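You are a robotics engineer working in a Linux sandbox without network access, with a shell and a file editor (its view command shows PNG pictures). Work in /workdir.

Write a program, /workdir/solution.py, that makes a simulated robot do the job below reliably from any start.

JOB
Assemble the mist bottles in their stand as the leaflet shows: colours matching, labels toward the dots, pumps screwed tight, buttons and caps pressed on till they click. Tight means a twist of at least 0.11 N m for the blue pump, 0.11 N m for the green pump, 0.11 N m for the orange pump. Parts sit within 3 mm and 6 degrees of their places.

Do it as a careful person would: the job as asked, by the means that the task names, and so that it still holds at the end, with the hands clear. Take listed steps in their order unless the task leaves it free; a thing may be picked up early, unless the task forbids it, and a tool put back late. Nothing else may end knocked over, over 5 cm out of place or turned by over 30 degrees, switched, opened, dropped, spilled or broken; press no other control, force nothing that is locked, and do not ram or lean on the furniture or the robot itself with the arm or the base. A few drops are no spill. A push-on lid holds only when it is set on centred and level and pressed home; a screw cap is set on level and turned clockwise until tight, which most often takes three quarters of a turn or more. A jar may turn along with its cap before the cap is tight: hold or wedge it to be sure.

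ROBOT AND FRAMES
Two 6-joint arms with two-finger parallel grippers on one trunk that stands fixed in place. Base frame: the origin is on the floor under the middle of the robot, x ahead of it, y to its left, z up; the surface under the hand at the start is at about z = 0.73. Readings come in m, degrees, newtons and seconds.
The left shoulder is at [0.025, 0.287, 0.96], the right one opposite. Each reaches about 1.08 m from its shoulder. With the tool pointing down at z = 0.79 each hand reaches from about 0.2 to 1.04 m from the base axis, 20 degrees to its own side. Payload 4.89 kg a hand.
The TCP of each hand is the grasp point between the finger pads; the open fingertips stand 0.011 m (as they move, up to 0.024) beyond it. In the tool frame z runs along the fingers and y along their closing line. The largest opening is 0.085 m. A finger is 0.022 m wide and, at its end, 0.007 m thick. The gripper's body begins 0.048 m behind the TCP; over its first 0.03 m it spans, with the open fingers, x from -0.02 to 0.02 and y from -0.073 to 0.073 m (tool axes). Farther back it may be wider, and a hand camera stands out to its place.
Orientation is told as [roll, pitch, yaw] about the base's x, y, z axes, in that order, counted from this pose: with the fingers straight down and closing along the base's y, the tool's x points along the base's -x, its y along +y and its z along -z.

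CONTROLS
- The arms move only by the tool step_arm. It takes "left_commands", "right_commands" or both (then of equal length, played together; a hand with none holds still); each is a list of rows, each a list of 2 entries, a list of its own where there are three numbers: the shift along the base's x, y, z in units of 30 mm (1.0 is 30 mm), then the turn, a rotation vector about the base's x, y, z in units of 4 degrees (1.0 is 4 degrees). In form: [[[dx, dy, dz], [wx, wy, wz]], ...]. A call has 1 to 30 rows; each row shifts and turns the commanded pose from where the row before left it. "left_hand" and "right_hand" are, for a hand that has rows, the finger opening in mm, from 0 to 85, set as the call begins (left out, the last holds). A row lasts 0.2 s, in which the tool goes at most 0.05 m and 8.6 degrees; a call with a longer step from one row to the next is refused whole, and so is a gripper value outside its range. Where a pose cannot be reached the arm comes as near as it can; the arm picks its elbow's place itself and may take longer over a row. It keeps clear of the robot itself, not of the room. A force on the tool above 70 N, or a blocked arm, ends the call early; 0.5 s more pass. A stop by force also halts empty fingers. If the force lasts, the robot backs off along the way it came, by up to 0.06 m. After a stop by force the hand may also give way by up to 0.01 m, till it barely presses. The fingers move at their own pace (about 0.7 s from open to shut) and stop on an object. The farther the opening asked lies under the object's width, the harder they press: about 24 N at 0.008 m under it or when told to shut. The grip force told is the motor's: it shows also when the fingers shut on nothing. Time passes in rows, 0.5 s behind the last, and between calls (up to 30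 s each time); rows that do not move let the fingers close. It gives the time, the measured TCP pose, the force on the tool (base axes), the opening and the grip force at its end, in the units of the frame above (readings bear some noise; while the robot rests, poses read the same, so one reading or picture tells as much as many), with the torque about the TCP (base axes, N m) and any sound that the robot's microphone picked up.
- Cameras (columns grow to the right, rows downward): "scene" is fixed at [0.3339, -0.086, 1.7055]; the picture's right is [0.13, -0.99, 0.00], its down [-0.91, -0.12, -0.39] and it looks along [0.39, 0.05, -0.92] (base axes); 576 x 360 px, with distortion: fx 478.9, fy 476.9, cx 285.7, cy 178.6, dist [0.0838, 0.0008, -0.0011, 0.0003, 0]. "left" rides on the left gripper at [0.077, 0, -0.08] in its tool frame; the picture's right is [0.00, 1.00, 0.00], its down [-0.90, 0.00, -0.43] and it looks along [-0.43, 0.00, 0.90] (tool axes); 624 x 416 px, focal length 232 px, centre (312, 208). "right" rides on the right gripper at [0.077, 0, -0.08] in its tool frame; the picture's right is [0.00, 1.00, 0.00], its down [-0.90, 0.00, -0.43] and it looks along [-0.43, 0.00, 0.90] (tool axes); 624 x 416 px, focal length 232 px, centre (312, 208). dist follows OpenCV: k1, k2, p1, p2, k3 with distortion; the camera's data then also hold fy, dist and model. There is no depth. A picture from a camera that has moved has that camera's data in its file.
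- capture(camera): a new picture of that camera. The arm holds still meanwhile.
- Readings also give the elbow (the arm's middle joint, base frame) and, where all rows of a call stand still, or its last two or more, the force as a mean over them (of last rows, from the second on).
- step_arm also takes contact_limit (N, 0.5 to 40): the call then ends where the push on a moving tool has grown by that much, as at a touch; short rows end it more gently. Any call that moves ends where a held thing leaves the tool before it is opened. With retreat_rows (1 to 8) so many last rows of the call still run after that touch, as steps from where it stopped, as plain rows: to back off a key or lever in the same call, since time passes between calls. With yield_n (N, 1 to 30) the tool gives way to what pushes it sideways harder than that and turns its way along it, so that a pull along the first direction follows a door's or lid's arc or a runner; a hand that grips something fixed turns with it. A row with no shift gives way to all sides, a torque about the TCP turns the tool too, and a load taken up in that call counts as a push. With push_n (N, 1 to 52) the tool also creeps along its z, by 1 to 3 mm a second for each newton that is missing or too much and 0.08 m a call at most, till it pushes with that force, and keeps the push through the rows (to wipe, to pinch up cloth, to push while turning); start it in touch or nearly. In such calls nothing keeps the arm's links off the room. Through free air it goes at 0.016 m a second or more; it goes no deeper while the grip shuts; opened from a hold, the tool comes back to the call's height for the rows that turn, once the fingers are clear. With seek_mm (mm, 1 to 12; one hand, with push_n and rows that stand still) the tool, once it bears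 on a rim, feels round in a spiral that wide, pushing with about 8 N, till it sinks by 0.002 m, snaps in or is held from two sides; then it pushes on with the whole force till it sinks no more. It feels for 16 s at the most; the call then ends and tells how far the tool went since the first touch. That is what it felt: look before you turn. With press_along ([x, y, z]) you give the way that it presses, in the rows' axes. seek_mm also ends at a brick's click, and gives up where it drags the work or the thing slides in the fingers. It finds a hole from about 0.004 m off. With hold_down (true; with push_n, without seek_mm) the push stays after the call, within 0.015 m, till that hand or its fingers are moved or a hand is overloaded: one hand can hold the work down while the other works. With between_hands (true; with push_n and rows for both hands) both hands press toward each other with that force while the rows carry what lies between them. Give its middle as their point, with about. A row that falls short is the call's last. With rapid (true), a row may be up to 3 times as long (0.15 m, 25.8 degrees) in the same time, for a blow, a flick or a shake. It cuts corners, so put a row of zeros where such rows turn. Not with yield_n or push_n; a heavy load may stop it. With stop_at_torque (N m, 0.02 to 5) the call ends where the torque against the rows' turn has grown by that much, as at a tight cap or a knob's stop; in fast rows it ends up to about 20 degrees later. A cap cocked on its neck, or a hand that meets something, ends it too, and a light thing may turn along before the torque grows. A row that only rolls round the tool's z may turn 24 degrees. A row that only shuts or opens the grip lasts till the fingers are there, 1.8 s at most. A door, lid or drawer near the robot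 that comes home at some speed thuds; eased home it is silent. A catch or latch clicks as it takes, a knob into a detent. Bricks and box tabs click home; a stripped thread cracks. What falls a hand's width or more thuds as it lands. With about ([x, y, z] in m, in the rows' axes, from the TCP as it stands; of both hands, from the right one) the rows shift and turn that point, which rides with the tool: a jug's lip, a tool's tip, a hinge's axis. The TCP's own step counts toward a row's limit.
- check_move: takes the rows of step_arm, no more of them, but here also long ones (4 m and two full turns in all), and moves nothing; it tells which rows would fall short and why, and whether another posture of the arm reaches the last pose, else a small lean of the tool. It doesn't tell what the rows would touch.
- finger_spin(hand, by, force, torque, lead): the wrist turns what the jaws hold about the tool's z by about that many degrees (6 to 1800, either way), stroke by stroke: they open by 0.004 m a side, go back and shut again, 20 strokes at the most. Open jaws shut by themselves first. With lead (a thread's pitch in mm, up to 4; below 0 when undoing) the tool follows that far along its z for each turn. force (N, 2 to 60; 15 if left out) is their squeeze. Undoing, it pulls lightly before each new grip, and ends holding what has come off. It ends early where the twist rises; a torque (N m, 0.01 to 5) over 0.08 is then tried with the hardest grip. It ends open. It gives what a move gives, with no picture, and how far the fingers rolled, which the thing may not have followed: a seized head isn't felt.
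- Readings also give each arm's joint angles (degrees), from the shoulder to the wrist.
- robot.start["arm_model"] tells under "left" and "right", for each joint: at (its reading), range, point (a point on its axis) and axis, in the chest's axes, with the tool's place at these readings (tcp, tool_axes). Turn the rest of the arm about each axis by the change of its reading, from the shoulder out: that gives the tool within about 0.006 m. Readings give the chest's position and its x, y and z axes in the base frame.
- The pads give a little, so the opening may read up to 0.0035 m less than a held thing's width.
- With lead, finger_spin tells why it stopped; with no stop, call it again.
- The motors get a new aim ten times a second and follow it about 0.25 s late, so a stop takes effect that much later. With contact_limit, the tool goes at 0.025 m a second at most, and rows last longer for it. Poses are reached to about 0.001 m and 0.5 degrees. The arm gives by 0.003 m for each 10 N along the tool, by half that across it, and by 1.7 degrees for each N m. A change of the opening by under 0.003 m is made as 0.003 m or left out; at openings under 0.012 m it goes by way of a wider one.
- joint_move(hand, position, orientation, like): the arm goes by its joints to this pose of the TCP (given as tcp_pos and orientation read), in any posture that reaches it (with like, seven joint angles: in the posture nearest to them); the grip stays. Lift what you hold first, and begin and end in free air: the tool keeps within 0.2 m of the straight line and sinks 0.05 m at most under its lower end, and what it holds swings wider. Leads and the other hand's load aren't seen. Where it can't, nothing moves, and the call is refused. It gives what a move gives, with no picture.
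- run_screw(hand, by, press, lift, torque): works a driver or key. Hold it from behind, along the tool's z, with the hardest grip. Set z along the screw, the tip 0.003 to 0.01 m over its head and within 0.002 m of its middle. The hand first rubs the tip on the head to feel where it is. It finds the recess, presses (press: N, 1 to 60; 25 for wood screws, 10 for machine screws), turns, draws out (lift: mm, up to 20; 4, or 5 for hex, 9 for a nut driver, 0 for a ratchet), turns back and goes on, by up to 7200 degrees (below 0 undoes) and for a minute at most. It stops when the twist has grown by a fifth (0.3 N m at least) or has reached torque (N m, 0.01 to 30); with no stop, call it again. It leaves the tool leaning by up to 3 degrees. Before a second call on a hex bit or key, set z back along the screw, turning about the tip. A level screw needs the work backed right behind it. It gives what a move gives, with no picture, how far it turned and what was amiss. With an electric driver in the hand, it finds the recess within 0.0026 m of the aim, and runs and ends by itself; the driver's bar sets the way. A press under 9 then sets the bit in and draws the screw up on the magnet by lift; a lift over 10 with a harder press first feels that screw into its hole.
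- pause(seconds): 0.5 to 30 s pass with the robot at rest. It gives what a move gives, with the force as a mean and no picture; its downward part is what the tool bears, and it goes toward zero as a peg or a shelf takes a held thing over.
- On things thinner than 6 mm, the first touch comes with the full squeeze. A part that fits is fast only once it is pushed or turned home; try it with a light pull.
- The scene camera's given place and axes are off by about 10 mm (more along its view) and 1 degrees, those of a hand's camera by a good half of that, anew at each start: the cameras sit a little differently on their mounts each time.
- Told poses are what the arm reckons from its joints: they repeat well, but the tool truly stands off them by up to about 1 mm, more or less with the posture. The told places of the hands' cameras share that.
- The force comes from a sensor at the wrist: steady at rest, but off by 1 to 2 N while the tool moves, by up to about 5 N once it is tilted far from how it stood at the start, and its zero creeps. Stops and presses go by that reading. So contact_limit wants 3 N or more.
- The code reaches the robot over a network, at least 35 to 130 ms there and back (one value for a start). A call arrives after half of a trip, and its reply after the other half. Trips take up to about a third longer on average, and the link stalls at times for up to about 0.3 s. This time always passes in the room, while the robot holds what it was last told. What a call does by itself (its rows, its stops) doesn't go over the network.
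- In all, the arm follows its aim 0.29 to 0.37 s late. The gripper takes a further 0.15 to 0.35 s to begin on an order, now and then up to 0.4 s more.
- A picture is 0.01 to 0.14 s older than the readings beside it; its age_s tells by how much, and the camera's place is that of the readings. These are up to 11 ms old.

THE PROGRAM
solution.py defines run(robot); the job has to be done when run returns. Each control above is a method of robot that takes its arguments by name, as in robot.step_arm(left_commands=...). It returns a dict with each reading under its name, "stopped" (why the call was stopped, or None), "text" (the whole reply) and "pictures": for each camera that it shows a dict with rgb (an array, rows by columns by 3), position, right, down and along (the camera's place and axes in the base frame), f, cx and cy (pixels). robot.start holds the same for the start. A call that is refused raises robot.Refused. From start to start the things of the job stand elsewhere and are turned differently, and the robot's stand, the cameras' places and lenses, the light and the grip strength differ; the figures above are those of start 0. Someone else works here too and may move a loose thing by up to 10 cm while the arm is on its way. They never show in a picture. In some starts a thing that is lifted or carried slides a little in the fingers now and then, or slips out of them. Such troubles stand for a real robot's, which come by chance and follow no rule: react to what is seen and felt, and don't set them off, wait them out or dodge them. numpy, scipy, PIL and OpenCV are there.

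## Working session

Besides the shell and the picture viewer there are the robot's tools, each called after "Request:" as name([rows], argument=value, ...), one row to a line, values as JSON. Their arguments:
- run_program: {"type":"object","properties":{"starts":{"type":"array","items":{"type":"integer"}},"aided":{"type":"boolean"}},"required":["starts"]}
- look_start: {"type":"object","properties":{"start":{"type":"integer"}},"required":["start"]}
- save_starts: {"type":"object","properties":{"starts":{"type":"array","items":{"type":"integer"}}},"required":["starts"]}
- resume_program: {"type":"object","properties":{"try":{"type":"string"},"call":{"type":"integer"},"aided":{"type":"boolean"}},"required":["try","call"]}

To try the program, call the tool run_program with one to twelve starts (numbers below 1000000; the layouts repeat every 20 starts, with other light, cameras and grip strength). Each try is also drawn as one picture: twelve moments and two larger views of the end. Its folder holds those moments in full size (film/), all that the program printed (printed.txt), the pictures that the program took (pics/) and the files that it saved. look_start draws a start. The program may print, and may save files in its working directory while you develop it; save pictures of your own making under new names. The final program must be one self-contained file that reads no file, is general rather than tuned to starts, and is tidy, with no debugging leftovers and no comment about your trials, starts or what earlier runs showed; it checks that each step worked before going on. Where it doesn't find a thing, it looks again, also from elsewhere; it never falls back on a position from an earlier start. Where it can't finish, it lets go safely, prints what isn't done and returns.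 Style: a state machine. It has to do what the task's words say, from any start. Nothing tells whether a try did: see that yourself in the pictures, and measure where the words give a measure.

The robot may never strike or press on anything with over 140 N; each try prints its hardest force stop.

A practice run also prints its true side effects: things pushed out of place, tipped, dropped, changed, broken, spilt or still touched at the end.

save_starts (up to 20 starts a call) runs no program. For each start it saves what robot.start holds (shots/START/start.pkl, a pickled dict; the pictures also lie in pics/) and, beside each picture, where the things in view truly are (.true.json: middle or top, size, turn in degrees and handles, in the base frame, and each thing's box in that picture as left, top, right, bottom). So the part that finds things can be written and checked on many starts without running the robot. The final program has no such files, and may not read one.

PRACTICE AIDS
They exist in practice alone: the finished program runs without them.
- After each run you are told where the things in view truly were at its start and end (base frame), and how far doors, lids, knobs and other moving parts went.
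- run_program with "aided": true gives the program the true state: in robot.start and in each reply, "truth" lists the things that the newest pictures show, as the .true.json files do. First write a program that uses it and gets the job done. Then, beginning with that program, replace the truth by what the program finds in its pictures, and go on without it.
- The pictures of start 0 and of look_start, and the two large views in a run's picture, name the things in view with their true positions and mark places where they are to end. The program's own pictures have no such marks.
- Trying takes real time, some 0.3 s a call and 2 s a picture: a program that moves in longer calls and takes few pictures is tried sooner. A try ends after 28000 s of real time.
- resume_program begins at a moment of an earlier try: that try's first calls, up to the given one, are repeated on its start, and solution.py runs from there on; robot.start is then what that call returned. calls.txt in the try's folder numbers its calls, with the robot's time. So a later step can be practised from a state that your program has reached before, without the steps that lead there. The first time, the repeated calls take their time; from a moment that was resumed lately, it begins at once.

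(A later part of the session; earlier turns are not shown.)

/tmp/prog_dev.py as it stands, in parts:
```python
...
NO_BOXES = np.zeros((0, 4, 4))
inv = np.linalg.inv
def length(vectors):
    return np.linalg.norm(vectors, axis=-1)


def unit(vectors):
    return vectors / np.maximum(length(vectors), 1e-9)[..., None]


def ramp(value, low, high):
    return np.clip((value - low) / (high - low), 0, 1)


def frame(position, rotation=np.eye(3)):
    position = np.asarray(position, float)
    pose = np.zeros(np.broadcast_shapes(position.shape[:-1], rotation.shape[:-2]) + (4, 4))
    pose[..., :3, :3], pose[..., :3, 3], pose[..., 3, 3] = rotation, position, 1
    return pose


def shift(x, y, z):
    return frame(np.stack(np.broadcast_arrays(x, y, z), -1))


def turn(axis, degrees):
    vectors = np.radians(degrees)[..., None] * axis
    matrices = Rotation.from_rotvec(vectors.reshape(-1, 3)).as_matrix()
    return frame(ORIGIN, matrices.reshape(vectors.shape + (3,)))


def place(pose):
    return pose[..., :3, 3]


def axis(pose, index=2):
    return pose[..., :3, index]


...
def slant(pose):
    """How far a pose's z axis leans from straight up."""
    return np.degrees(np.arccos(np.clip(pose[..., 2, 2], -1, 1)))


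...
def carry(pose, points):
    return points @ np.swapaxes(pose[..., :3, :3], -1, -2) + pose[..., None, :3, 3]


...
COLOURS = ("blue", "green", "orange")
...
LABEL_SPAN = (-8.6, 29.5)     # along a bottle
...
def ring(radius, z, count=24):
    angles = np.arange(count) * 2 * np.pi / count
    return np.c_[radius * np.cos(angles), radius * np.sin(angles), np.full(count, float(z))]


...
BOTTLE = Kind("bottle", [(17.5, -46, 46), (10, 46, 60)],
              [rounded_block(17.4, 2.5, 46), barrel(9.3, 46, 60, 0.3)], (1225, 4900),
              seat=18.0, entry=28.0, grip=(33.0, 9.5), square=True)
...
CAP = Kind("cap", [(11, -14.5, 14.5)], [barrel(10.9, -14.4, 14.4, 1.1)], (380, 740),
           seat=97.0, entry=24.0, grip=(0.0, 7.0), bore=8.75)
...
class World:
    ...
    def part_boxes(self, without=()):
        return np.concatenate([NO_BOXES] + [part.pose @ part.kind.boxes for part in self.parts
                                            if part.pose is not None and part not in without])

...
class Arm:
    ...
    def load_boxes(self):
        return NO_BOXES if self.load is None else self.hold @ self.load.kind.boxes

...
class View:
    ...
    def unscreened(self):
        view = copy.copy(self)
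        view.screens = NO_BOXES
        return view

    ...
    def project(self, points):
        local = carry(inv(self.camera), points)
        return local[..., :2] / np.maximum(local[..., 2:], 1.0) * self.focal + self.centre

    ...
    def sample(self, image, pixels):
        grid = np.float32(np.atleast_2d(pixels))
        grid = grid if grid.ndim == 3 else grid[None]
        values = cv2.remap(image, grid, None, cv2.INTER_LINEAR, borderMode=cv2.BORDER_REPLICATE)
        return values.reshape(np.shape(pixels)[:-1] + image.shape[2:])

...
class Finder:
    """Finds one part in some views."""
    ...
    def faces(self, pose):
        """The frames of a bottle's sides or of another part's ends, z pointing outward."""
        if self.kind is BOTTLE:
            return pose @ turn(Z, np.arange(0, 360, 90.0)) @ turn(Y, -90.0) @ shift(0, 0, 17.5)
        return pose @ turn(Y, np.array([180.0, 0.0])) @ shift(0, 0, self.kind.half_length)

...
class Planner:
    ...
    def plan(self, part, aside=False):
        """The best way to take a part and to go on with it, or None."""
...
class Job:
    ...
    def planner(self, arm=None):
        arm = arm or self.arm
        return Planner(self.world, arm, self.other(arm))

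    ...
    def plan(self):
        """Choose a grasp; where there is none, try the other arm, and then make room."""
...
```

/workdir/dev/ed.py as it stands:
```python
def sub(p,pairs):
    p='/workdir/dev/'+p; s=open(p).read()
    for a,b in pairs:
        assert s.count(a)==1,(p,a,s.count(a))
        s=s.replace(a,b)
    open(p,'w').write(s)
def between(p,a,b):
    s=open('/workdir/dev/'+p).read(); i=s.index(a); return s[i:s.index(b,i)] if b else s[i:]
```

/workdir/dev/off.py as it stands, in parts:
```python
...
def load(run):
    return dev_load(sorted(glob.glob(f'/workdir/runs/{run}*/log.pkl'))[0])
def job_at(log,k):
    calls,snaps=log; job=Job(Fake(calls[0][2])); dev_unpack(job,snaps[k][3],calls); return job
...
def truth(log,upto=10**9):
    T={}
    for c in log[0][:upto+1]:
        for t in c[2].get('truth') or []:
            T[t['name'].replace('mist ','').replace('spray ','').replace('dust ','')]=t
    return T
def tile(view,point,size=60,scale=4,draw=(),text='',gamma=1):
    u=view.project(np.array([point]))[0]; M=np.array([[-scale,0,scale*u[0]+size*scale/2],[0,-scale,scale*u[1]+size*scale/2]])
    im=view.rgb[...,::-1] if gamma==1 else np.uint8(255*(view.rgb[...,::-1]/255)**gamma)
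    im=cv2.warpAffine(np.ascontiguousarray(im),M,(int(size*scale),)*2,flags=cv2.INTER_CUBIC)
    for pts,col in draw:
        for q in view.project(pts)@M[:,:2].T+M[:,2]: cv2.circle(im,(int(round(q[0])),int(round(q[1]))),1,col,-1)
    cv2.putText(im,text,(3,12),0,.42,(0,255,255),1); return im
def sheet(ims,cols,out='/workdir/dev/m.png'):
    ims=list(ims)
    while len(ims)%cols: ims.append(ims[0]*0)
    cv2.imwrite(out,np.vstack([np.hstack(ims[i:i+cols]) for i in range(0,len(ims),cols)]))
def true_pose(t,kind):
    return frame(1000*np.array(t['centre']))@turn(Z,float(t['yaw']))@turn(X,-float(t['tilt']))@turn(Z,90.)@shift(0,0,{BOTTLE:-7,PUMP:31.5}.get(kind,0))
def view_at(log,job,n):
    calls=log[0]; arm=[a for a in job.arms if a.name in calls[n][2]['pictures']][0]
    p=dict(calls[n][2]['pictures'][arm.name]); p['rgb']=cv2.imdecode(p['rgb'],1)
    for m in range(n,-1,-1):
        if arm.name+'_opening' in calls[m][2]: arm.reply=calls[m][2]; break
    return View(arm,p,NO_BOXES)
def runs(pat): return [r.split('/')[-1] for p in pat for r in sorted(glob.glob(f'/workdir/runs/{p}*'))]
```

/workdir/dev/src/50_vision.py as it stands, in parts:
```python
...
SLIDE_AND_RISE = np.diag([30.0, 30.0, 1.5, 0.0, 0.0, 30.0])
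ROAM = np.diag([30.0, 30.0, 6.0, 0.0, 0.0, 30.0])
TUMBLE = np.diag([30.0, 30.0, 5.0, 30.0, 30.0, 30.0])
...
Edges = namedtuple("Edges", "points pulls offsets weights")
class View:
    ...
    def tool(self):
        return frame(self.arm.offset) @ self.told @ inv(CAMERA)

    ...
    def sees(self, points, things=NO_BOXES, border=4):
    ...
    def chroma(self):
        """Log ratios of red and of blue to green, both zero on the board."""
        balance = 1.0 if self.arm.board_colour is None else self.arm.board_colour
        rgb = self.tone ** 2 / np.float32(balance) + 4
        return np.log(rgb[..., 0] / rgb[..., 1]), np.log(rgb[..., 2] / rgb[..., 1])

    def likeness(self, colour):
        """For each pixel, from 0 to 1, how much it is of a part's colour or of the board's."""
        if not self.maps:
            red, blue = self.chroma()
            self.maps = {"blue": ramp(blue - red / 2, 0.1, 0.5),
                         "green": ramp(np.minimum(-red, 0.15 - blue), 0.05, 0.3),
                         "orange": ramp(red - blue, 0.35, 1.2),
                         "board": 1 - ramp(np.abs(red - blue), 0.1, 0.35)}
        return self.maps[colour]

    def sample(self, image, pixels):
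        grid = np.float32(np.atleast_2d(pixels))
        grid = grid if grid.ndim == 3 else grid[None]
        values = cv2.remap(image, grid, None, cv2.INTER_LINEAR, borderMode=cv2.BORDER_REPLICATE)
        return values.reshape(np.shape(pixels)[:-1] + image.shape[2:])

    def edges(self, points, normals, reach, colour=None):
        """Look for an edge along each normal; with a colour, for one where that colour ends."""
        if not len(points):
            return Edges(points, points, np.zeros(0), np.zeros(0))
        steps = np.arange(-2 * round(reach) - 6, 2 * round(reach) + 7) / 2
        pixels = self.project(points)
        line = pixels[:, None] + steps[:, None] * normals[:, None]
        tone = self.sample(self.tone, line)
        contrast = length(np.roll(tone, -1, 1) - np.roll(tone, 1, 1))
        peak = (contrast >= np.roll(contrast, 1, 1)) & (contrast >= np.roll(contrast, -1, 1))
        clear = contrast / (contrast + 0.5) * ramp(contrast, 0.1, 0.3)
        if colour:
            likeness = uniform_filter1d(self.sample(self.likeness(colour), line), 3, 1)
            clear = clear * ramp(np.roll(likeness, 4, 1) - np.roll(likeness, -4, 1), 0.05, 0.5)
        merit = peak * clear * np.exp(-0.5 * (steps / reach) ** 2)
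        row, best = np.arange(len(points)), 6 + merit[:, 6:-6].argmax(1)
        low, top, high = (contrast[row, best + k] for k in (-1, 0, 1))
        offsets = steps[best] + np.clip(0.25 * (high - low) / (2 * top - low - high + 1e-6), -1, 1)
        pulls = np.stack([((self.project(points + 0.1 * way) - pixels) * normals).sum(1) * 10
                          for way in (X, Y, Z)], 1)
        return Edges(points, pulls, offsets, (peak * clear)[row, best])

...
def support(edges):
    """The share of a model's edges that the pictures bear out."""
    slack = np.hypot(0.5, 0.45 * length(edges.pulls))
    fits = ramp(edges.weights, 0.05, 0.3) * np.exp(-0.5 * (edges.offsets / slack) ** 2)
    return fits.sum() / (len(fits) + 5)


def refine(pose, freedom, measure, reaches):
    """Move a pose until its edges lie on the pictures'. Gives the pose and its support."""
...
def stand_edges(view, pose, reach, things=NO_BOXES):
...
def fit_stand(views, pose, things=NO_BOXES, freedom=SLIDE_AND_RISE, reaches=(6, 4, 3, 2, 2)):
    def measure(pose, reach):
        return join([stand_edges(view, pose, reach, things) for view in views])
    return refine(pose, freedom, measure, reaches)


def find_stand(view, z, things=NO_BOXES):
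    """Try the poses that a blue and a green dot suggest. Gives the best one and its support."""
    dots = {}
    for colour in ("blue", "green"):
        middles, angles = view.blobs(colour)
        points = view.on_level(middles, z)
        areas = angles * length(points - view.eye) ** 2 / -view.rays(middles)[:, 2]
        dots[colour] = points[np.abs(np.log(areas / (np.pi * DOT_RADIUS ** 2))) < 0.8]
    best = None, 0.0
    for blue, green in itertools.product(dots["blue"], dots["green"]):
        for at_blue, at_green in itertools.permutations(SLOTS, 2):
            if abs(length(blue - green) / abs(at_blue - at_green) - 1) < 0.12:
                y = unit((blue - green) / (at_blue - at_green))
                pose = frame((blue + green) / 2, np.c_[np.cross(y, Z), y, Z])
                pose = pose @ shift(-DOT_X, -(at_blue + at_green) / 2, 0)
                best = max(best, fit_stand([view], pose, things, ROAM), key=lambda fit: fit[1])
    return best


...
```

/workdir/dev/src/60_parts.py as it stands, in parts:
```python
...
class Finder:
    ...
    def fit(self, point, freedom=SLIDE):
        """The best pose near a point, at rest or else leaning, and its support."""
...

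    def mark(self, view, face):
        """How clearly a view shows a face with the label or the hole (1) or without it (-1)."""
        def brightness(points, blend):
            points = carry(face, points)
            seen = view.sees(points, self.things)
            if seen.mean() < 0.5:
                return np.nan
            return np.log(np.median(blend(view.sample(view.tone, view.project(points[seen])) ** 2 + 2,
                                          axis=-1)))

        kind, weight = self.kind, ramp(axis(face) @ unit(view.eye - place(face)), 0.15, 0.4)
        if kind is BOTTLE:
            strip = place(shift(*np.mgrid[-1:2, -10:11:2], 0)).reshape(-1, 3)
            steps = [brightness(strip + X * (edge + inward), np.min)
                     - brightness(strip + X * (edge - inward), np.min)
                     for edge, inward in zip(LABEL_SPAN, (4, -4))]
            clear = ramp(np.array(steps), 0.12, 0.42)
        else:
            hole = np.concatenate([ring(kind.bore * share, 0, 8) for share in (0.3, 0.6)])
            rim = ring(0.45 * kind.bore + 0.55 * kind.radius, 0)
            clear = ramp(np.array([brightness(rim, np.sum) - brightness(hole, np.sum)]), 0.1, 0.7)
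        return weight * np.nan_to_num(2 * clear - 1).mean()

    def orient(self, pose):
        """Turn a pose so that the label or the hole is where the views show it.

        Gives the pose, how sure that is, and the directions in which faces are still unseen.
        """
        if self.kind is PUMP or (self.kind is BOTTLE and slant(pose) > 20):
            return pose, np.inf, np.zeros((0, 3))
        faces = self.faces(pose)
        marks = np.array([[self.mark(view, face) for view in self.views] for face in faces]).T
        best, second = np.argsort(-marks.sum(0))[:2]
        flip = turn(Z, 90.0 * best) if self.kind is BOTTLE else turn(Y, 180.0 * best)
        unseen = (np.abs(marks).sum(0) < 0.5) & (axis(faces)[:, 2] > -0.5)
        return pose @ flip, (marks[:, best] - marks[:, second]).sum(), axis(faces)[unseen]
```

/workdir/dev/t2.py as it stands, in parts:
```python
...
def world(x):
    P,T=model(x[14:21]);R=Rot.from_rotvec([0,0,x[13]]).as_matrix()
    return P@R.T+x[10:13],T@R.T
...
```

View /workdir/dev/m.png

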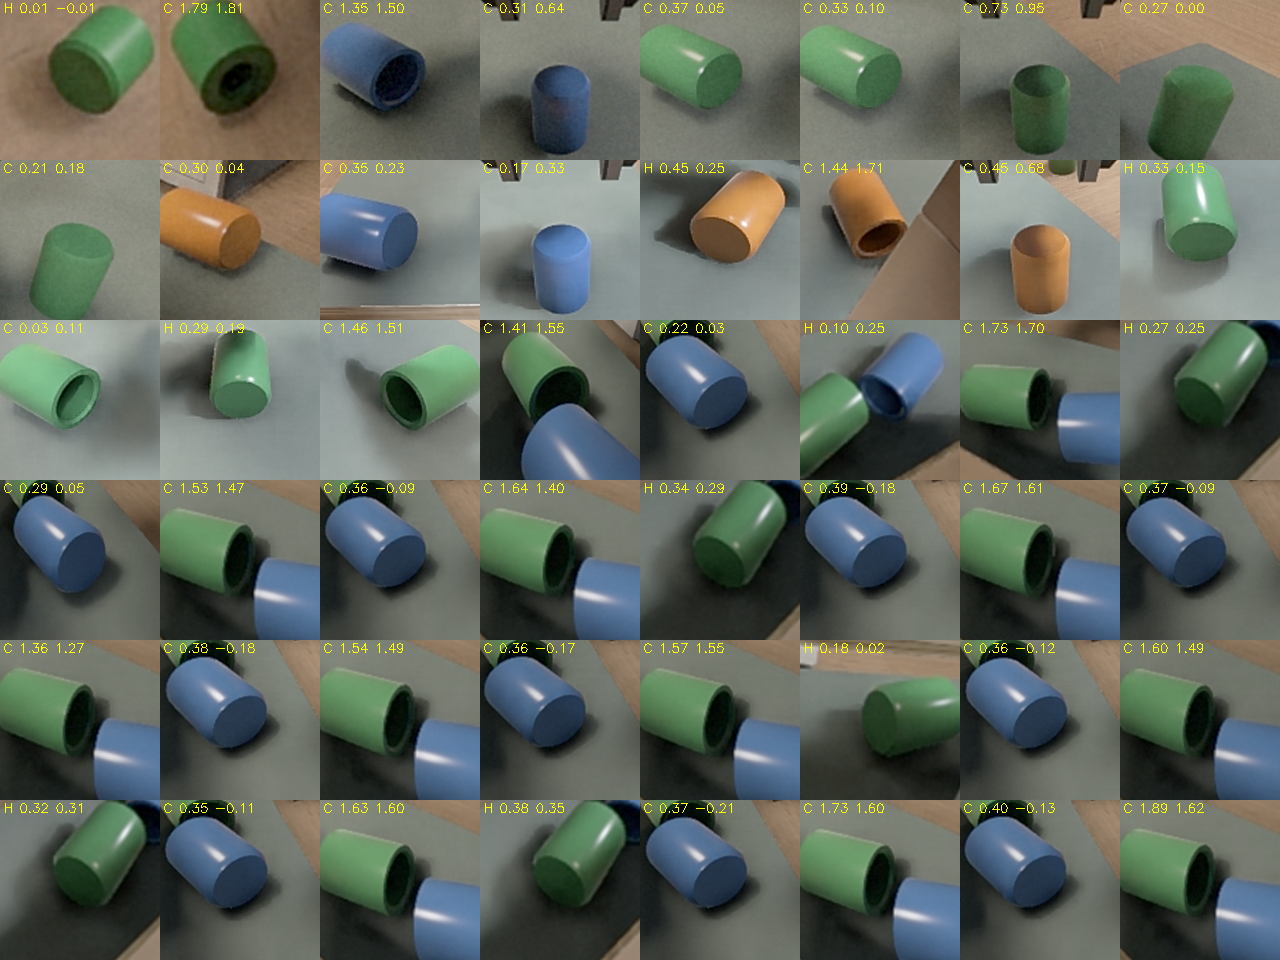

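```bash
cd /workdir/dev; cat > t29.py <<'E'
# end faces sorted by feature
from off import *
rows=[];seen=set()
for run in runs(sys.argv[1:]):
    log=load(run)
    for k,s in enumerate(log[1]):
        if s[1]!='PLAN': continue
        job=job_at(log,k);p=job.part
        if not p.kind.bore or (run,p.name,tuple((place(p.pose)/8).round())) in seen: continue
        seen.add((run,p.name,tuple((place(p.pose)/8).round())))
        f=Finder(job.world,p,job.close_views);kind=p.kind
        for v in job.close_views:
            for face in f.faces(p.pose):
                cos=axis(face)@unit(v.eye-place(face))
                if cos<.25: continue
                def b(pts): return np.log((v.sample(v.tone,v.project(carry(face,pts)))**2+2).sum(-1))
                inner=b(np.concatenate([ring(kind.bore*sh,0,12) for sh in (.25,.5,.75)]))
                rim=b(ring(.5*kind.bore+.5*kind.radius,0))
                radii=kind.bore+np.arange(-1.5,.51,.25)
                step=np.abs(np.array([b(ring(r+.5,0))-b(ring(r-.5,0)) for r in radii]))
                ft=(np.median(rim)-np.median(inner),np.percentile(inner,90)-np.percentile(inner,10),np.percentile(step[:5].max(0),60),cos)
                size=round(v.focal*kind.radius*3.4/length(v.eye-place(face))/2)*2
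                rows.append((ft,slant(p.pose),cv2.resize(tile(v,place(face),size,128/size,[],'%.2f %.2f %.2f'%ft[:3],gamma=.7),(128,128))))
rows.sort(key=lambda r:r[0][2])
print(len(rows))
mid=[r for r in rows if .06<r[0][2]<.7]
print(len(mid)); sheet([r[2] for r in mid[:80]],10)
E
python t29.py 014
```

```text
94
33
```

View /workdir/dev/m.png

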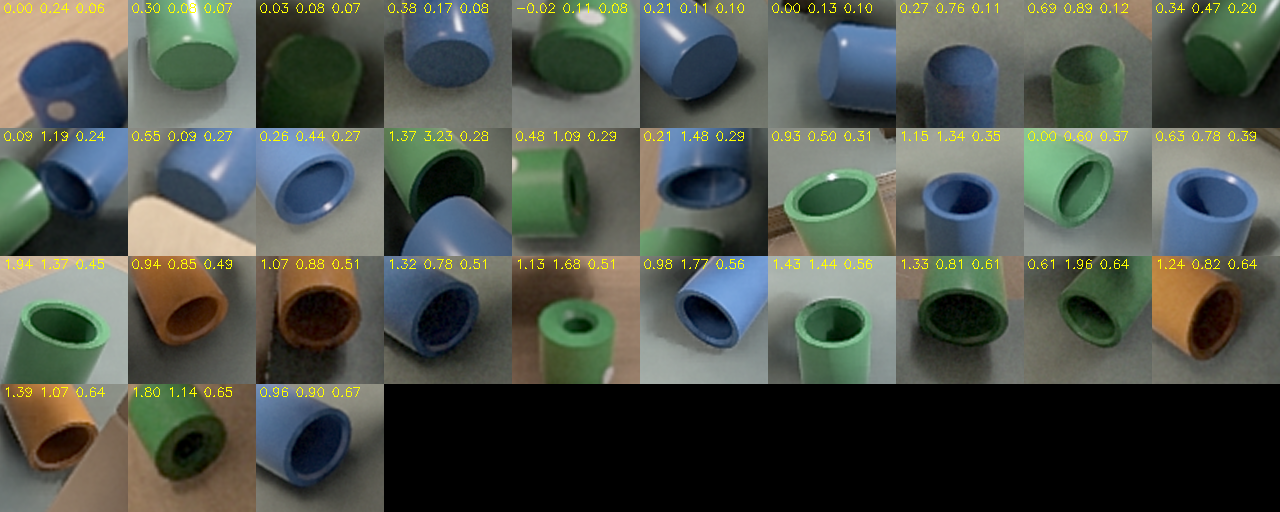

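```bash
cd /workdir/dev; cat > t30.py <<'E'
# regression of close looks: error and support
from off import *
import multiprocessing as mp
def one(run):
    log=load(run);out=[];seen=set()
    for k,s in enumerate(log[1]):
        if s[1]!='PLAN': continue
        job=job_at(log,k);p=job.part
        key=(p.name,tuple((place(p.pose)/8).round()))
        if key in seen or not job.close_views: continue
        seen.add(key)
        t=truth(log,s[2]).get(p.name)
        if not t: continue
        tp=true_pose(t,p.kind); f=Finder(job.world,p,job.close_views[:2])
        pose,b=f.fit(place(p.pose)+(2,-2,0),SLIDE_AND_RISE); pose,sure,_=f.orient(pose); pose,b=refine(pose,SLIDE_AND_RISE,f.measure,(2,))
        if p.kind is BOTTLE: e=place(pose@shift(0,0,7))-1000*np.array(t['centre'])
        else: e=place(pose)-place(tp)
        out.append((run,p.name,t['tilt'],round(slant(pose)),round(float(length(e[:2])),1),round(b,2),round(sure,1),round(abs(axis(pose)@axis(p.pose)),2),float(axis(pose)@axis(p.pose))<0))
    return out
if __name__=='__main__':
    rows=sum(mp.Pool(2).map(one,runs(sys.argv[1:])),[])
    for c in COLOURS:
        r=[x for x in rows if x[1].startswith(c)]; print(c,len(r),'err %.2f'%np.mean([x[4] for x in r]),'support %.2f'%np.mean([x[5] for x in r]),np.sort([x[5] for x in r])[:5])
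    for x in rows:
        if x[4]>2.2 or x[5]<.52 or x[6]<.8 or abs(x[2]-x[3])>10 or x[8]: print(x)
E
python t30.py 014
python - <<'E'
from ed import *
sub('src/50_vision.py',[(between('src/50_vision.py','    def likeness(self, colour):','    def sample('),
'''    def tint(self, colour):
        """For each pixel, how far it leans to a part's colour or the board's: 1 is clearly so."""
        if not self.maps:
            red, blue = self.chroma()
            self.maps = {"blue": (blue - red / 2 - 0.1) / 0.4,
                         "green": (np.minimum(-red, 0.15 - blue) - 0.05) / 0.25,
                         "orange": (red - blue - 0.35) / 0.85,
                         "board": (1.4 - np.abs(red - blue) / 0.25).clip(0, 1)}
        return self.maps[colour]

    def likeness(self, colour):
        return self.tint(colour).clip(0, 1)

'''),
('''            likeness = uniform_filter1d(self.sample(self.likeness(colour), line), 3, 1)
            clear = clear * ramp(np.roll(likeness, 4, 1) - np.roll(likeness, -4, 1), 0.05, 0.5)''',
'''            tint = self.sample(self.tint(colour), line)
            tint = uniform_filter1d(0.6 * tint.clip(0, 1) + 0.4 * tint.clip(-2, 2), 3, 1)
            clear = clear * ramp(np.roll(tint, 4, 1) - np.roll(tint, -4, 1), 0.05, 0.5)''')])
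sub('src/60_parts.py',[(between('src/60_parts.py','    def mark(self, view, face):','    def orient('),
'''    def mark(self, view, face):
        """How clearly a view shows a face with the label or the hole (1) or without it (-1)."""
        weight = ramp(axis(face) @ unit(view.eye - place(face)), 0.15, 0.4)
        if self.kind is BOTTLE:
            spots = place(shift(*np.meshgrid(np.add.outer(LABEL_SPAN, (-4, 4)), np.arange(-10, 11)), 0))
        else:
            spots = np.stack([ring(self.kind.bore - less, 0) for less in np.arange(0, 2.1, 0.25)], 1)
        spots = carry(face, spots)
        seen = view.sees(spots, self.things)
        rgb = view.sample(view.tone, view.project(spots)) ** 2 + 2
        if self.kind is BOTTLE:
            levels = np.log(rgb.min(-1))
            steps = [(levels[:, inside] - levels[:, outside])[seen[:, inside] & seen[:, outside]]
                     for inside, outside in ((1, 0), (2, 3))]
            clear = [ramp(np.median(step), 0.12, 0.42) if len(step) > 10 else 0.5 for step in steps]
        else:
            levels = np.log(rgb.sum(-1))[seen.all(1)]
            steps = np.abs(levels[:, 4:] - levels[:, :-4]).max(1)
            clear = ramp(np.percentile(steps, 60), 0.12, 0.32) if len(steps) > 12 else 0.5
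        return weight * (2 * np.mean(clear) - 1)

''')])
E
python t30.py 014
```

```text
blue 23 err 1.13 support 0.81 [0.53 0.65 0.73 0.75 0.78]
green 26 err 1.19 support 0.75 [0.35 0.55 0.56 0.58 0.61]
orange 23 err 1.27 support 0.78 [0.66 0.67 0.67 0.69 0.7 ]
('014_start2', 'orange bottle', 0, 0, 2.3, np.float64(0.66), np.float64(1.7), np.float64(1.0), False)
('014_start2', 'green cap', 0, 180, 0.6, np.float64(0.82), np.float64(0.6), np.float64(1.0), True)
('014_start4', 'blue bottle', 0, 0, 2.3, np.float64(0.73), np.float64(1.7), np.float64(1.0), False)
('014_start4', 'green cap', 180, 180, 2.0, np.float64(0.35), np.float64(2.0), np.float64(1.0), False)
('014_start7', 'blue cap', 90, 90, 0.7, np.float64(0.78), np.float64(0.4), np.float64(1.0), False)
('014_start9', 'green button', 90, 90, 0.9, np.float64(0.9), np.float64(0.4), np.float64(1.0), False)
blue 23 err 1.06 support 0.82 [0.59 0.65 0.72 0.76 0.76]
green 26 err 1.16 support 0.80 [0.59 0.6  0.61 0.7  0.72]
orange 23 err 1.17 support 0.78 [0.63 0.68 0.69 0.69 0.69]
('014_start2', 'orange bottle', 0, 0, 2.3, np.float64(0.68), np.float64(1.6), np.float64(1.0), False)
('014_start4', 'green cap', 89, 90, 1.7, np.float64(0.9), np.float64(1.5), np.float64(1.0), True)
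('014_start7', 'green cap', 90, 90, 0.7, np.float64(0.74), np.float64(0.2), np.float64(1.0), False)
('014_start7', 'blue cap', 90, 90, 0.6, np.float64(0.76), np.float64(0.7), np.float64(1.0), True)
('014_start9', 'blue cap', 90, 90, 1.2, np.float64(0.88), np.float64(0.7), np.float64(1.0), True)
```

```bash
cd /workdir/dev; cat > t31.py <<'E'
from off import *
ims=[]
for run,name in (('014_start7','green cap'),('014_start7','blue cap'),('014_start9','blue cap')):
    log=load(run)
    for k,s in enumerate(log[1]):
        if s[1]!='PLAN': continue
        job=job_at(log,k);p=job.part
        if p.name!=name: continue
        f=Finder(job.world,p,job.close_views)
        for v in job.close_views[:2]:
            m=[round(float(f.mark(v,fc)),2) for fc in f.faces(p.pose)]
            size=round(v.focal*60/length(v.eye-place(p.pose))/2)*2
            ims.append(cv2.resize(tile(v,place(p.pose),size,300/size,[(carry(f.faces(p.pose)[0],ring(8.75,0)),(0,0,255)),(carry(f.faces(p.pose)[1],ring(8.75,0)),(0,255,255))],'%s %s'%(name,m),gamma=.7),(300,300)))
        break
sheet(ims,4)
E
python t31.py
```

```text
(no output)
```

View /workdir/dev/m.png

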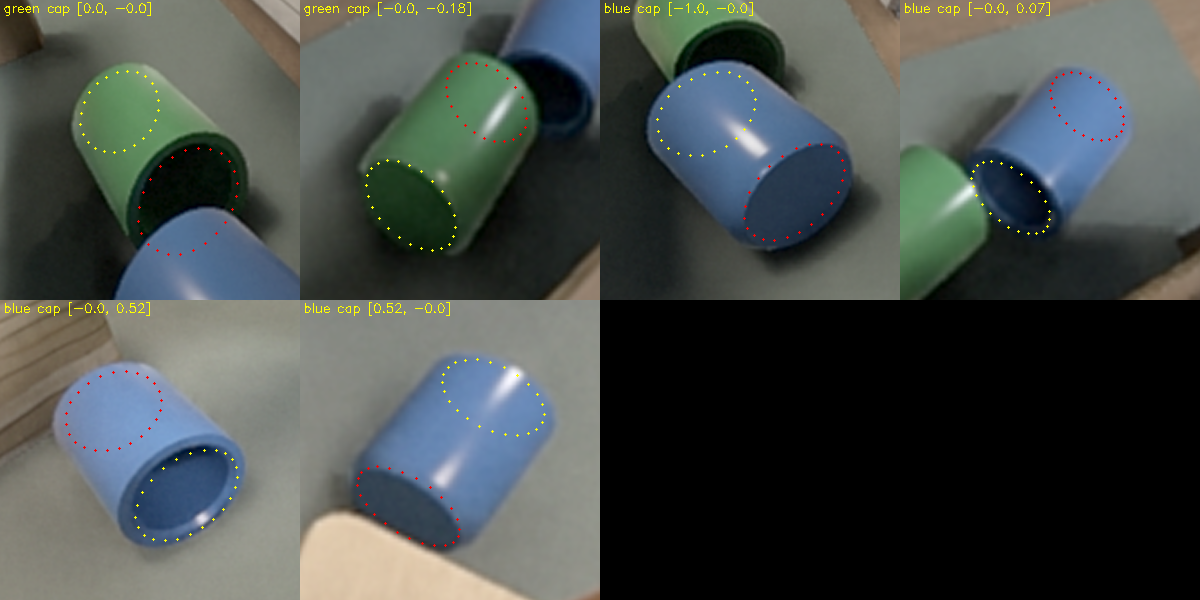

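```bash
cd /workdir/dev; python - <<'E'
from ed import *
sub('src/60_parts.py',[('''        faces = self.faces(pose)
        marks = np.array([[self.mark(view, face) for view in self.views] for face in faces]).T
''','''        marks = []
        for view in self.views:
            apparent = refine(pose, NUDGE, Finder(self.world, self.part, [view]).measure, (3, 2))[0]
            marks.append([self.mark(view, face) for face in self.faces(apparent)])
        marks, faces = np.array(marks).reshape(-1, len(self.faces(pose))), self.faces(pose)
''')])
sub('src/50_vision.py',[('''ROAM = np''','''NUDGE = np.diag([1.0, 1.0, 0.5, 0.0, 0.0, 1.0])
ROAM = np'''),
('''def find_stand(view, z, things=NO_BOXES):''','''def check_stand(view, pose, things):
    """Fit a pose that should be right already. Its support is that of the weaker direction."""
    pose = fit_stand([view], pose, things, NUDGE, (2, 2, 2))[0]
    edges = stand_edges(view, pose, 2, things)
    lengthwise = np.abs(edges.pulls @ axis(pose, 0)) > np.abs(edges.pulls @ axis(pose, 1))
    return pose, min(support(Edges(*(field[some] for field in edges)))
                     for some in (lengthwise, ~lengthwise))


def find_stand(view, z, things=NO_BOXES):''')])
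E
python t30.py 014
cat > t32.py <<'E'
# stand check in hover views
from off import *
import multiprocessing as mp
def one(run):
    log=load(run);calls,snaps=log;out=[]
    for k,s in enumerate(snaps[:-1]):
        if s[1]!='FIT': continue
        job=job_at(log,k);p=job.part;arm=job.arm
        ns=[n for n in range(s[2]+1,snaps[k+1][2]) if calls[n][0]=='capture']
        if not ns: continue
        n=ns[0];v=view_at(log,job,n);v.screens=np.concatenate([v.screens,v.tool@arm.load_boxes()])
        st=truth(log,n)['bottle stand'];S=frame(1000*np.array(st['centre'])+18*Z)@turn(Z,st['yaw']+90.)
        things=job.world.part_boxes();w=job.world.stand
        if length(place(w)-place(S))>3: w=S
        pose,b=check_stand(v,w,things);row=[]
        for d in ((3,0),(-3,0),(0,3),(0,-3),(0,5),(0,-5),(0,8),(0,-8),(6,0),(-6,0)):
            q,bb=check_stand(v,shift(*d,0)@w,frame((*d,0))@things)
            row.append(bb if length(place(q-pose))>1.5 else 0)
        out.append((run[4:],p.name,n,round(b,2),(place(pose)-place(S)).round(1),(place(pose)-place(w)).round(1),round(max(row),2),np.argmax(row)))
    return out
if __name__=='__main__':
    rows=sum(mp.Pool(2).map(one,runs(sys.argv[1:])),[])
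    print(np.sort([r[3] for r in rows])); print(np.sort([r[6] for r in rows]))
    for r in rows:
        if r[3]<.55 or r[6]>.45 or length(r[5])>1.2: print(*r)
E
python t32.py 014 012
```

```text
blue 23 err 1.06 support 0.82 [0.59 0.65 0.72 0.76 0.76]
green 26 err 1.16 support 0.80 [0.59 0.6  0.61 0.7  0.72]
orange 23 err 1.17 support 0.78 [0.63 0.68 0.69 0.69 0.69]
('014_start2', 'orange bottle', 0, 0, 2.3, np.float64(0.68), np.float64(1.6), np.float64(1.0), False)
('014_start4', 'green cap', 89, 90, 1.7, np.float64(0.9), np.float64(1.4), np.float64(1.0), True)
('014_start7', 'green cap', 90, 90, 0.7, np.float64(0.74), np.float64(0.3), np.float64(1.0), False)
('014_start7', 'blue cap', 90, 90, 0.6, np.float64(0.76), np.float64(0.8), np.float64(1.0), True)
('014_start9', 'blue cap', 90, 90, 1.2, np.float64(0.88), np.float64(0.5), np.float64(1.0), True)
[0.34 0.38 0.43 0.44 0.47 0.56 0.56 0.57 0.6  0.61 0.67 0.74 0.79 0.8  0.8  0.82 0.83 0.83 0.84 0.84 0.84 0.84 0.84 0.84 0.85 0.85 0.85 0.85 0.85 0.86 0.86
 0.86 0.86 0.86 0.86 0.86 0.86 0.86 0.86 0.86 0.86 0.87 0.87 0.87 0.87 0.87 0.87 0.87 0.87 0.87 0.87 0.88 0.88 0.88 0.89 0.89 0.89 0.9  0.91]
[0.21 0.21 0.26 0.27 0.29 0.29 0.29 0.29 0.3  0.3  0.3  0.32 0.32 0.33 0.34 0.35 0.35 0.35 0.36 0.36 0.36 0.38 0.38 0.38 0.38 0.39 0.4  0.42 0.42 0.46 0.46
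 0.46 0.47 0.48 0.49 0.49 0.5  0.5  0.5  0.5  0.5  0.5  0.5  0.5  0.51 0.52 0.52 0.52 0.52 0.53 0.53 0.53 0.54 0.54 0.54 0.55 0.55 0.56 0.56]
start2 blue button 188 0.85 [-1.3  1.2 -0.1] [-0.3 -0.1  0. ] 0.51 9
start2 green button 226 0.86 [-1.2  1.2 -0.2] [ 0.1  0.  -0.2] 0.52 9
start2 orange button 264 0.85 [-1.2  1.2 -0.3] [-0.1 -0.1  0.2] 0.5 9
start2 blue cap 305 0.87 [-1.1  1.3 -0.1] [ 0.2 -0.2 -0.2] 0.52 9
start2 green cap 386 0.84 [-1.1  1.4 -0.2] [-0.1  0.1  0.1] 0.49 9
start2 orange cap 443 0.86 [-1.1  1.3  0.1] [ 0.  -0.   0.1] 0.53 9
start4 blue bottle 103 0.89 [ 1.1  0.7 -0.4] [-0.2  0.4 -0.1] 0.52 9
start4 orange button 222 0.88 [ 1.1  0.  -0.3] [-0.6 -0.1  0. ] 0.56 9
start4 green button 242 0.88 [ 1.2 -0.1 -0.3] [ 0.2 -0.1 -0. ] 0.53 9
start4 blue button 261 0.86 [ 1.   0.1 -0.5] [-0.2  0.2 -0.1] 0.5 9
start4 blue cap 320 0.87 [ 1.1 -0.2 -0.6] [-0.3 -0.6 -0. ] 0.5 9
start4 orange cap 359 0.88 [ 1.1  0.2 -0.4] [0.  0.5 0.2] 0.49 9
start4 green cap 501 0.87 [ 1.3  0.1 -0.3] [ 0.2 -0.1 -0. ] 0.48 9
start7 orange bottle 81 0.61 [ 0.2 -1.3  0.7] [-0.2 -0.6 -0. ] 0.54 5
start7 orange bottle 91 0.6 [-0.1 -0.3 -0. ] [-0.1 -0.3 -0. ] 0.5 7
start7 orange bottle 123 0.56 [-0.3 -0.1  0. ] [-0.3 -0.1  0. ] 0.5 7
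start7 orange bottle 133 0.56 [ 0.4 -0.6  0. ] [ 0.4 -0.6  0. ] 0.55 0
start7 orange bottle 161 0.38 [ 0.1 -0.5 -0. ] [ 0.1 -0.5 -0. ] 0.52 7
start7 orange bottle 169 0.44 [-0.  -0.4 -0. ] [-0.  -0.4 -0. ] 0.54 7
start7 orange bottle 196 0.47 [ 0.4 -0.3  0. ] [ 0.4 -0.3  0. ] 0.53 7
start7 orange bottle 204 0.57 [-0.2  0.2  0. ] [-0.2  0.2  0. ] 0.56 3
start7 orange bottle 232 0.43 [-0.1 -0.4  0. ] [-0.1 -0.4  0. ] 0.54 7
start7 orange bottle 240 0.34 [ 0.1 -0.5 -0. ] [ 0.1 -0.5 -0. ] 0.55 7
start7 orange bottle 268 0.67 [-0.1 -1.1  0. ] [-0.1 -1.1  0. ] 0.5 7
start9 green bottle 47 0.91 [ 0.6 -0.5  0.1] [ 0.2  0.1 -0.1] 0.46 9
start9 blue bottle 65 0.89 [ 0.4 -0.5  0.2] [-0.2 -0.   0.2] 0.47 9
start9 orange button 206 0.87 [-0.1 -1.1  0.1] [-0.4 -0.4 -0.2] 0.5 9
start9 blue button 225 0.86 [-0.2 -1.1  0.3] [-0.1  0.1  0.2] 0.5 9
start0 blue bottle 45 0.87 [ 0.2 -0.1  0.2] [-0.2  0.2  0.2] 0.46 9
start0 green bottle 67 0.84 [0.3 0.1 0.4] [0.2 0.1 0.2] 0.46 9
```

```bash
cd /workdir/dev; cat > t33.py <<'E'
# in-hand views: tight against free fit
from off import *
import multiprocessing as mp
def fits(job,v,hold):
    x,y,z=v.tool[:3,:3].T
    fr=lambda a,b:np.array([(*(a*x),0,0,0),(*(a*z),0,0,0),(0,0,0,*(b*y))])
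    f=Finder(job.world,job.part,[v.unscreened()])
    p0,s0=refine(v.tool@hold,fr(.5,.5),f.measure,(2,2))
    best=max((refine(v.tool@shift(dx,0,dz)@hold,fr(2,2),f.measure,(4,3,2,2)) for dx,dz in ((0,0),(0,3),(0,-3),(3,0),(-3,0),(0,6))),key=lambda q:q[1])
    return (inv(v.tool)@p0,s0),(inv(v.tool)@best[0],best[1])
def one(run):
    log=load(run);calls,snaps=log;out=[];hold=None
    for k,s in enumerate(snaps[:-1]):
        if s[1] not in('FIT','SET_DOWN'): continue
        job=job_at(log,k);p=job.part;arm=job.arm
        first=snaps[k-1][1]=='PICK'
        if first: hold=arm.hold;ref=None
        for n in range(s[2]-(1 if first else -1),snaps[k+1][2]):
            if calls[n][0]!='capture' or arm.name not in calls[n][2]['pictures']: continue
            v=view_at(log,job,n);(h0,s0),(h1,s1)=fits(job,v,hold)
            rel=carry(inv(v.tool),1000*np.array([truth(log,n)[p.name]['centre']]))[0]
            if ref is None: ref=rel
            ang=lambda h:np.degrees(Rotation.from_matrix((h@inv(hold))[:3,:3]).as_rotvec()[1])
            out.append((run[4:],p.name,n,round(s0,2),round(s1,2),place(h0-hold)[[0,2]].round(1),round(ang(h0),1),place(h1-hold)[[0,2]].round(1),round(ang(h1),1),'true',(rel-ref)[[0,2]].round(0)))
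    return out
if __name__=='__main__':
    rows=sum(mp.Pool(2).map(one,runs(sys.argv[1:])),[])
    print(len(rows),np.percentile([r[3] for r in rows],[0,5,10,25,50]))
    for r in rows:
        if r[3]<.45 or r[4]-r[3]>.1 or length(r[-1])>2.4: print(*r)
E
python t33.py 014 012
```

```text
212 [0.   0.37 0.48 0.58 0.68]
start2 green bottle 45 0.3 0.71 [0.1 0. ] 0.0 [-0.9  5.7] 0.5 true [-1.  5.]
start2 green bottle 47 0.28 0.75 [ 0.1 -0. ] 0.0 [-0.8  5.5] 0.4 true [-1.  5.]
start2 green pump 107 0.59 0.7 [-0.   0.1] -0.0 [-1.3  1.9] -0.4 true [-0.  1.]
start2 green button 206 0.7 0.81 [-0.1 -0. ] 0.0 [-2.4  2.2] 0.3 true [-0.  0.]
start2 orange button 242 0.0 0.0 [0. 0.] 0.0 [0. 0.] 0.0 true [0. 0.]
start2 orange button 246 0.7 0.81 [-0.4 -0.3] 0.0 [-2.6  1.7] -0.3 true [0. 1.]
start2 orange button 264 0.68 0.82 [0.2 0.3] -0.0 [-2.1  2.6] -0.3 true [ 0. -0.]
start2 orange cap 421 0.63 0.75 [-0.3 -0.3] -0.0 [-1.9  0.4] -0.1 true [0. 0.]
start2 orange cap 423 0.63 0.79 [-0.3 -0.3] -0.1 [-0.3 -1.3] 2.1 true [-0.  0.]
start2 orange cap 425 0.51 0.64 [-0.3 -0.2] 0.0 [-0.8 -0.4] 0.2 true [-0. -2.]
start4 orange bottle 66 0.73 0.7 [-0.1 -0.1] 0.1 [-0.3 -0.1] 0.1 true [2. 2.]
start4 blue bottle 100 0.48 0.65 [-0.1  0.1] 0.1 [-0.6  1.6] -0.1 true [0. 0.]
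start4 orange cap 341 0.36 0.38 [0. 0.] 0.0 [ 1.5 -1.6] 0.6 true [-1.  1.]
start4 green cap 437 0.58 0.7 [-0.1 -0.1] -0.0 [-2.4  5.1] 0.5 true [0. 0.]
start7 green bottle 63 0.38 0.39 [0.2 0.3] -0.2 [-0.4  0.9] -0.4 true [0. 1.]
start7 orange bottle 91 0.51 0.68 [0.2 0.3] -0.2 [-3.   1.7] -1.9 true [-2. -0.]
start7 orange bottle 98 0.46 0.52 [0.2 0.2] -0.1 [-1.1  1.9] -0.0 true [-3. -0.]
start7 orange bottle 100 0.22 0.43 [0.1 0.2] -0.1 [-0.4  1. ] -1.6 true [-2. -1.]
start7 orange bottle 102 0.31 0.51 [0.1 0.2] -0.1 [-0.3  1.4] -1.0 true [-2. -1.]
start7 orange bottle 104 0.31 0.55 [0.1 0.1] -0.1 [-0.3  0.8] -1.7 true [-2. -0.]
start7 orange bottle 140 0.52 0.65 [-0.   0.1] -0.0 [-0.7  0.7] 1.7 true [-0.  0.]
start7 orange bottle 142 0.55 0.72 [-0.1 -0.2] 0.3 [-0.4  0.7] 1.9 true [ 1. -0.]
start7 orange bottle 175 0.55 0.67 [-0.1  0. ] 0.0 [-0.7  0.8] 2.1 true [-1. -0.]
start7 orange bottle 177 0.51 0.7 [ 0.  -0.1] 0.1 [-0.2  0.4] 1.9 true [ 1. -0.]
start7 orange bottle 213 0.45 0.71 [ 0.  -0.1] 0.1 [-0.1 -0.1] 1.6 true [ 1. -0.]
start7 orange bottle 249 0.51 0.72 [-0.2 -0.3] 0.2 [ 1.2 -0.7] 1.9 true [ 1. -0.]
start7 orange bottle 268 0.54 0.67 [ 0.  -0.1] 0.2 [-2.1  1.4] 0.8 true [-2.  0.]
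start7 orange bottle 277 0.61 0.72 [-0.1 -0.2] 0.4 [-0.3 -0.1] 1.2 true [0. 0.]
start7 green button 354 0.41 0.52 [0.1 0.1] -0.0 [-1.   2.5] -0.1 true [-0.  0.]
start7 blue button 390 0.42 0.41 [-0.3 -0.2] -0.0 [-0.3 -0.3] 0.0 true [0. 0.]
start9 green button 259 0.47 0.75 [-0.2 -0.1] -0.0 [-1.8 -0.2] -0.1 true [0. 0.]
start9 green button 261 0.29 0.49 [ 0. -0.] -0.0 [-2.2  0. ] 0.1 true [ 0. -1.]
start9 green button 263 0.33 0.77 [ 0. -0.] -0.0 [-2.  -0.1] -0.0 true [-2. -2.]
start9 blue cap 319 0.7 0.8 [0.1 0.4] -0.0 [-0.7  1.8] 0.4 true [0. 0.]
start9 blue cap 321 0.67 0.82 [0.1 0.3] -0.0 [-1.  2.] 0.0 true [0. 1.]
start9 blue cap 360 0.47 0.78 [-0.1  0. ] 0.0 [-1.3 -1.3] -0.5 true [ 0. -2.]
start9 orange cap 379 0.6 0.62 [0.1 0.1] 0.1 [ 0.9 -0.9] 1.0 true [-2.  2.]
start9 orange cap 394 0.68 0.81 [-0.3 -0.2] -0.0 [-1.8  1. ] -0.1 true [0. 0.]
start9 orange cap 397 0.62 0.74 [-0.2 -0.1] -0.0 [-2.1  1.4] -0.0 true [ 0. -0.]
start9 green cap 417 0.34 0.69 [0.  0.1] -0.0 [-1.4  4.6] 0.3 true [-0.  3.]
start9 green cap 419 0.31 0.66 [0.1 0.1] -0.0 [-1.   4.2] 0.4 true [-1.  3.]
start0 orange bottle 89 0.42 0.57 [-0.3 -0. ] -0.1 [-1.   1.8] -0.2 true [0. 0.]
start0 orange pump 126 0.55 0.66 [-0. -0.] 0.0 [ 0.3 -1.1] -0.9 true [0. 0.]
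```

```bash
cd /workdir/dev; cat > t34.py <<'E'
from off import *
import time
log=load('014_start7')
ks=[k for k,s in enumerate(log[1]) if s[1]=='PLAN' and s[3]['parts'][s[3]['job']['part'][1]]['name'].endswith('cap')]
for k in ks[6:8]:
    job=job_at(log,k);p=job.part;w=job.world
    print(p.name,p.attempts,[(q.name,(place(q.pose)-place(w.board)).round(1),axis(q.pose).round(2)) for q in w.parts if q.kind is CAP and q.colour!='orange'],place(w.board))
    for nopump in (0,1):
        if nopump: w.parts[5].pose=None;w.parts[5].attempts=99
        for flip in (0,1):
            if flip: p.pose=p.pose@turn(Y,180.)
            for brush in (0,3,6,9,14):
                pl=job.planner(job.arms[1]);pl.brush=brush;plan=pl.plan(p)
                print(nopump,flip,brush,plan and (plan.width,round(180-slant(p.pose@inv(plan.hold)))),end=' | ')
            print()
E
python t34.py; python t20.py 7
```

```text
green cap 3 [('blue cap', array([ 129.3, -271.6,   11.7]), array([ 0.36, -0.93, -0.  ])), ('green cap', array([ 125.8, -230.6,   11.8]), array([-0.24,  0.97,  0.  ]))] [665.13  49.03 742.38]
0 0 0 None | 0 0 3 None | 0 0 6 None | 0 0 9 None | 0 0 14 (29.0, 23) | 
0 1 0 None | 0 1 3 None | 0 1 6 None | 0 1 9 None | 0 1 14 (29.0, 23) | 
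1 0 0 None | 1 0 3 None | 1 0 6 None | 1 0 9 None | 1 0 14 (29.0, 15) | 
1 1 0 None | 1 1 3 None | 1 1 6 None | 1 1 9 None | 1 1 14 (29.0, 15) | 
blue cap 3 [('blue cap', array([ 129.5, -271.7,   11.7]), array([ 0.35, -0.94, -0.  ])), ('green cap', array([ 125.8, -230.6,   11.8]), array([-0.24,  0.97,  0.  ]))] [665.13  49.03 742.38]
0 0 0 None | 0 0 3 None | 0 0 6 None | 0 0 9 None | 0 0 14 (29.0, 22) | 
0 1 0 None | 0 1 3 None | 0 1 6 None | 0 1 9 None | 0 1 14 (29.0, 22) | 
1 0 0 None | 1 0 3 None | 1 0 6 None | 1 0 9 None | 1 0 14 (29.0, 22) | 
1 1 0 None | 1 1 3 None | 1 1 6 None | 1 1 9 None | 1 1 14 (29.0, 23) | 
7 blue cap r 0.3s  NOPLAN
7 green cap r 0.2s  NOPLAN
7 blue cap r 1.7s  [t17 d3.0 x0.0 g3 rest t8 sl90 @[ -20. -280.]] [t30 d4.5 x-0.0 g15 rest t60 sl0 @[ -60. -280.]] [t0 d7.0 x0.0 g15 seat hd-165]
7 green cap r 1.7s  [t15 d7.0 x0.0 g12 rest t15 sl90 @[-100. -280.]] [t38 d4.5 x-2.5 g15 rest t52 sl0 @[ -60. -280.]] [t0 d7.0 x0.0 g15 seat hd-165]
```

Request:
look_start(start=7)

```text
time: 0.0
left_tcp_pos: [0.5181, 0.2134, 1.0623]
left_orientation: [0.1, -0.1, -0.2]
left_contact_force: [0.0, 0.0, 0.0]
left_torque: [0.0, 0.0, 0.0]
left_opening: 0.0853
left_grasp_force: 0.1
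left_joint angles: [8.8, 0.1, 0.0, 101.8, 101.9, 90.1, 8.7]
left_elbow: [0.059, 0.413, 1.385]
right_tcp_pos: [0.5963, -0.2539, 1.065]
right_orientation: [0.0, 0.0, 0.0]
right_contact_force: [0.0, 0.0, 0.0]
right_torque: [0.0, 0.0, 0.0]
right_opening: 0.0853
right_grasp_force: 0.0
right_joint angles: [3.4, 8.1, 0.0, 92.7, 100.8, 90.0, 3.4]
right_elbow: [0.1201, -0.409, 1.3811]
chest position: [-0.0001, 0.0001, 0.9599]
chest axes: [[1.0, 0.0, 0.0], [0.0, 1.0, 0.0], [0.0, 0.0, 1.0]]
pictures: runs/015_start7/pics/000_scene.png, runs/015_start7/pics/000_right.png, runs/015_start7/pics/000_left.png
```

```bash
cd /workdir/dev; cat > t35.py <<'E'
from off import *
log=load('014_start7')
ks=[k for k,s in enumerate(log[1]) if s[1]=='PLAN' and s[3]['parts'][s[3]['job']['part'][1]]['name'].endswith('cap')]
ims=[]
for k in ks[0:2]:
    job=job_at(log,k)
    for v in job.close_views[:2]:
        im=np.ascontiguousarray(v.rgb[::-1,::-1,::-1]); ims.append(im)
sheet(ims,2)
E
python t35.py
```

```text
(no output)
```

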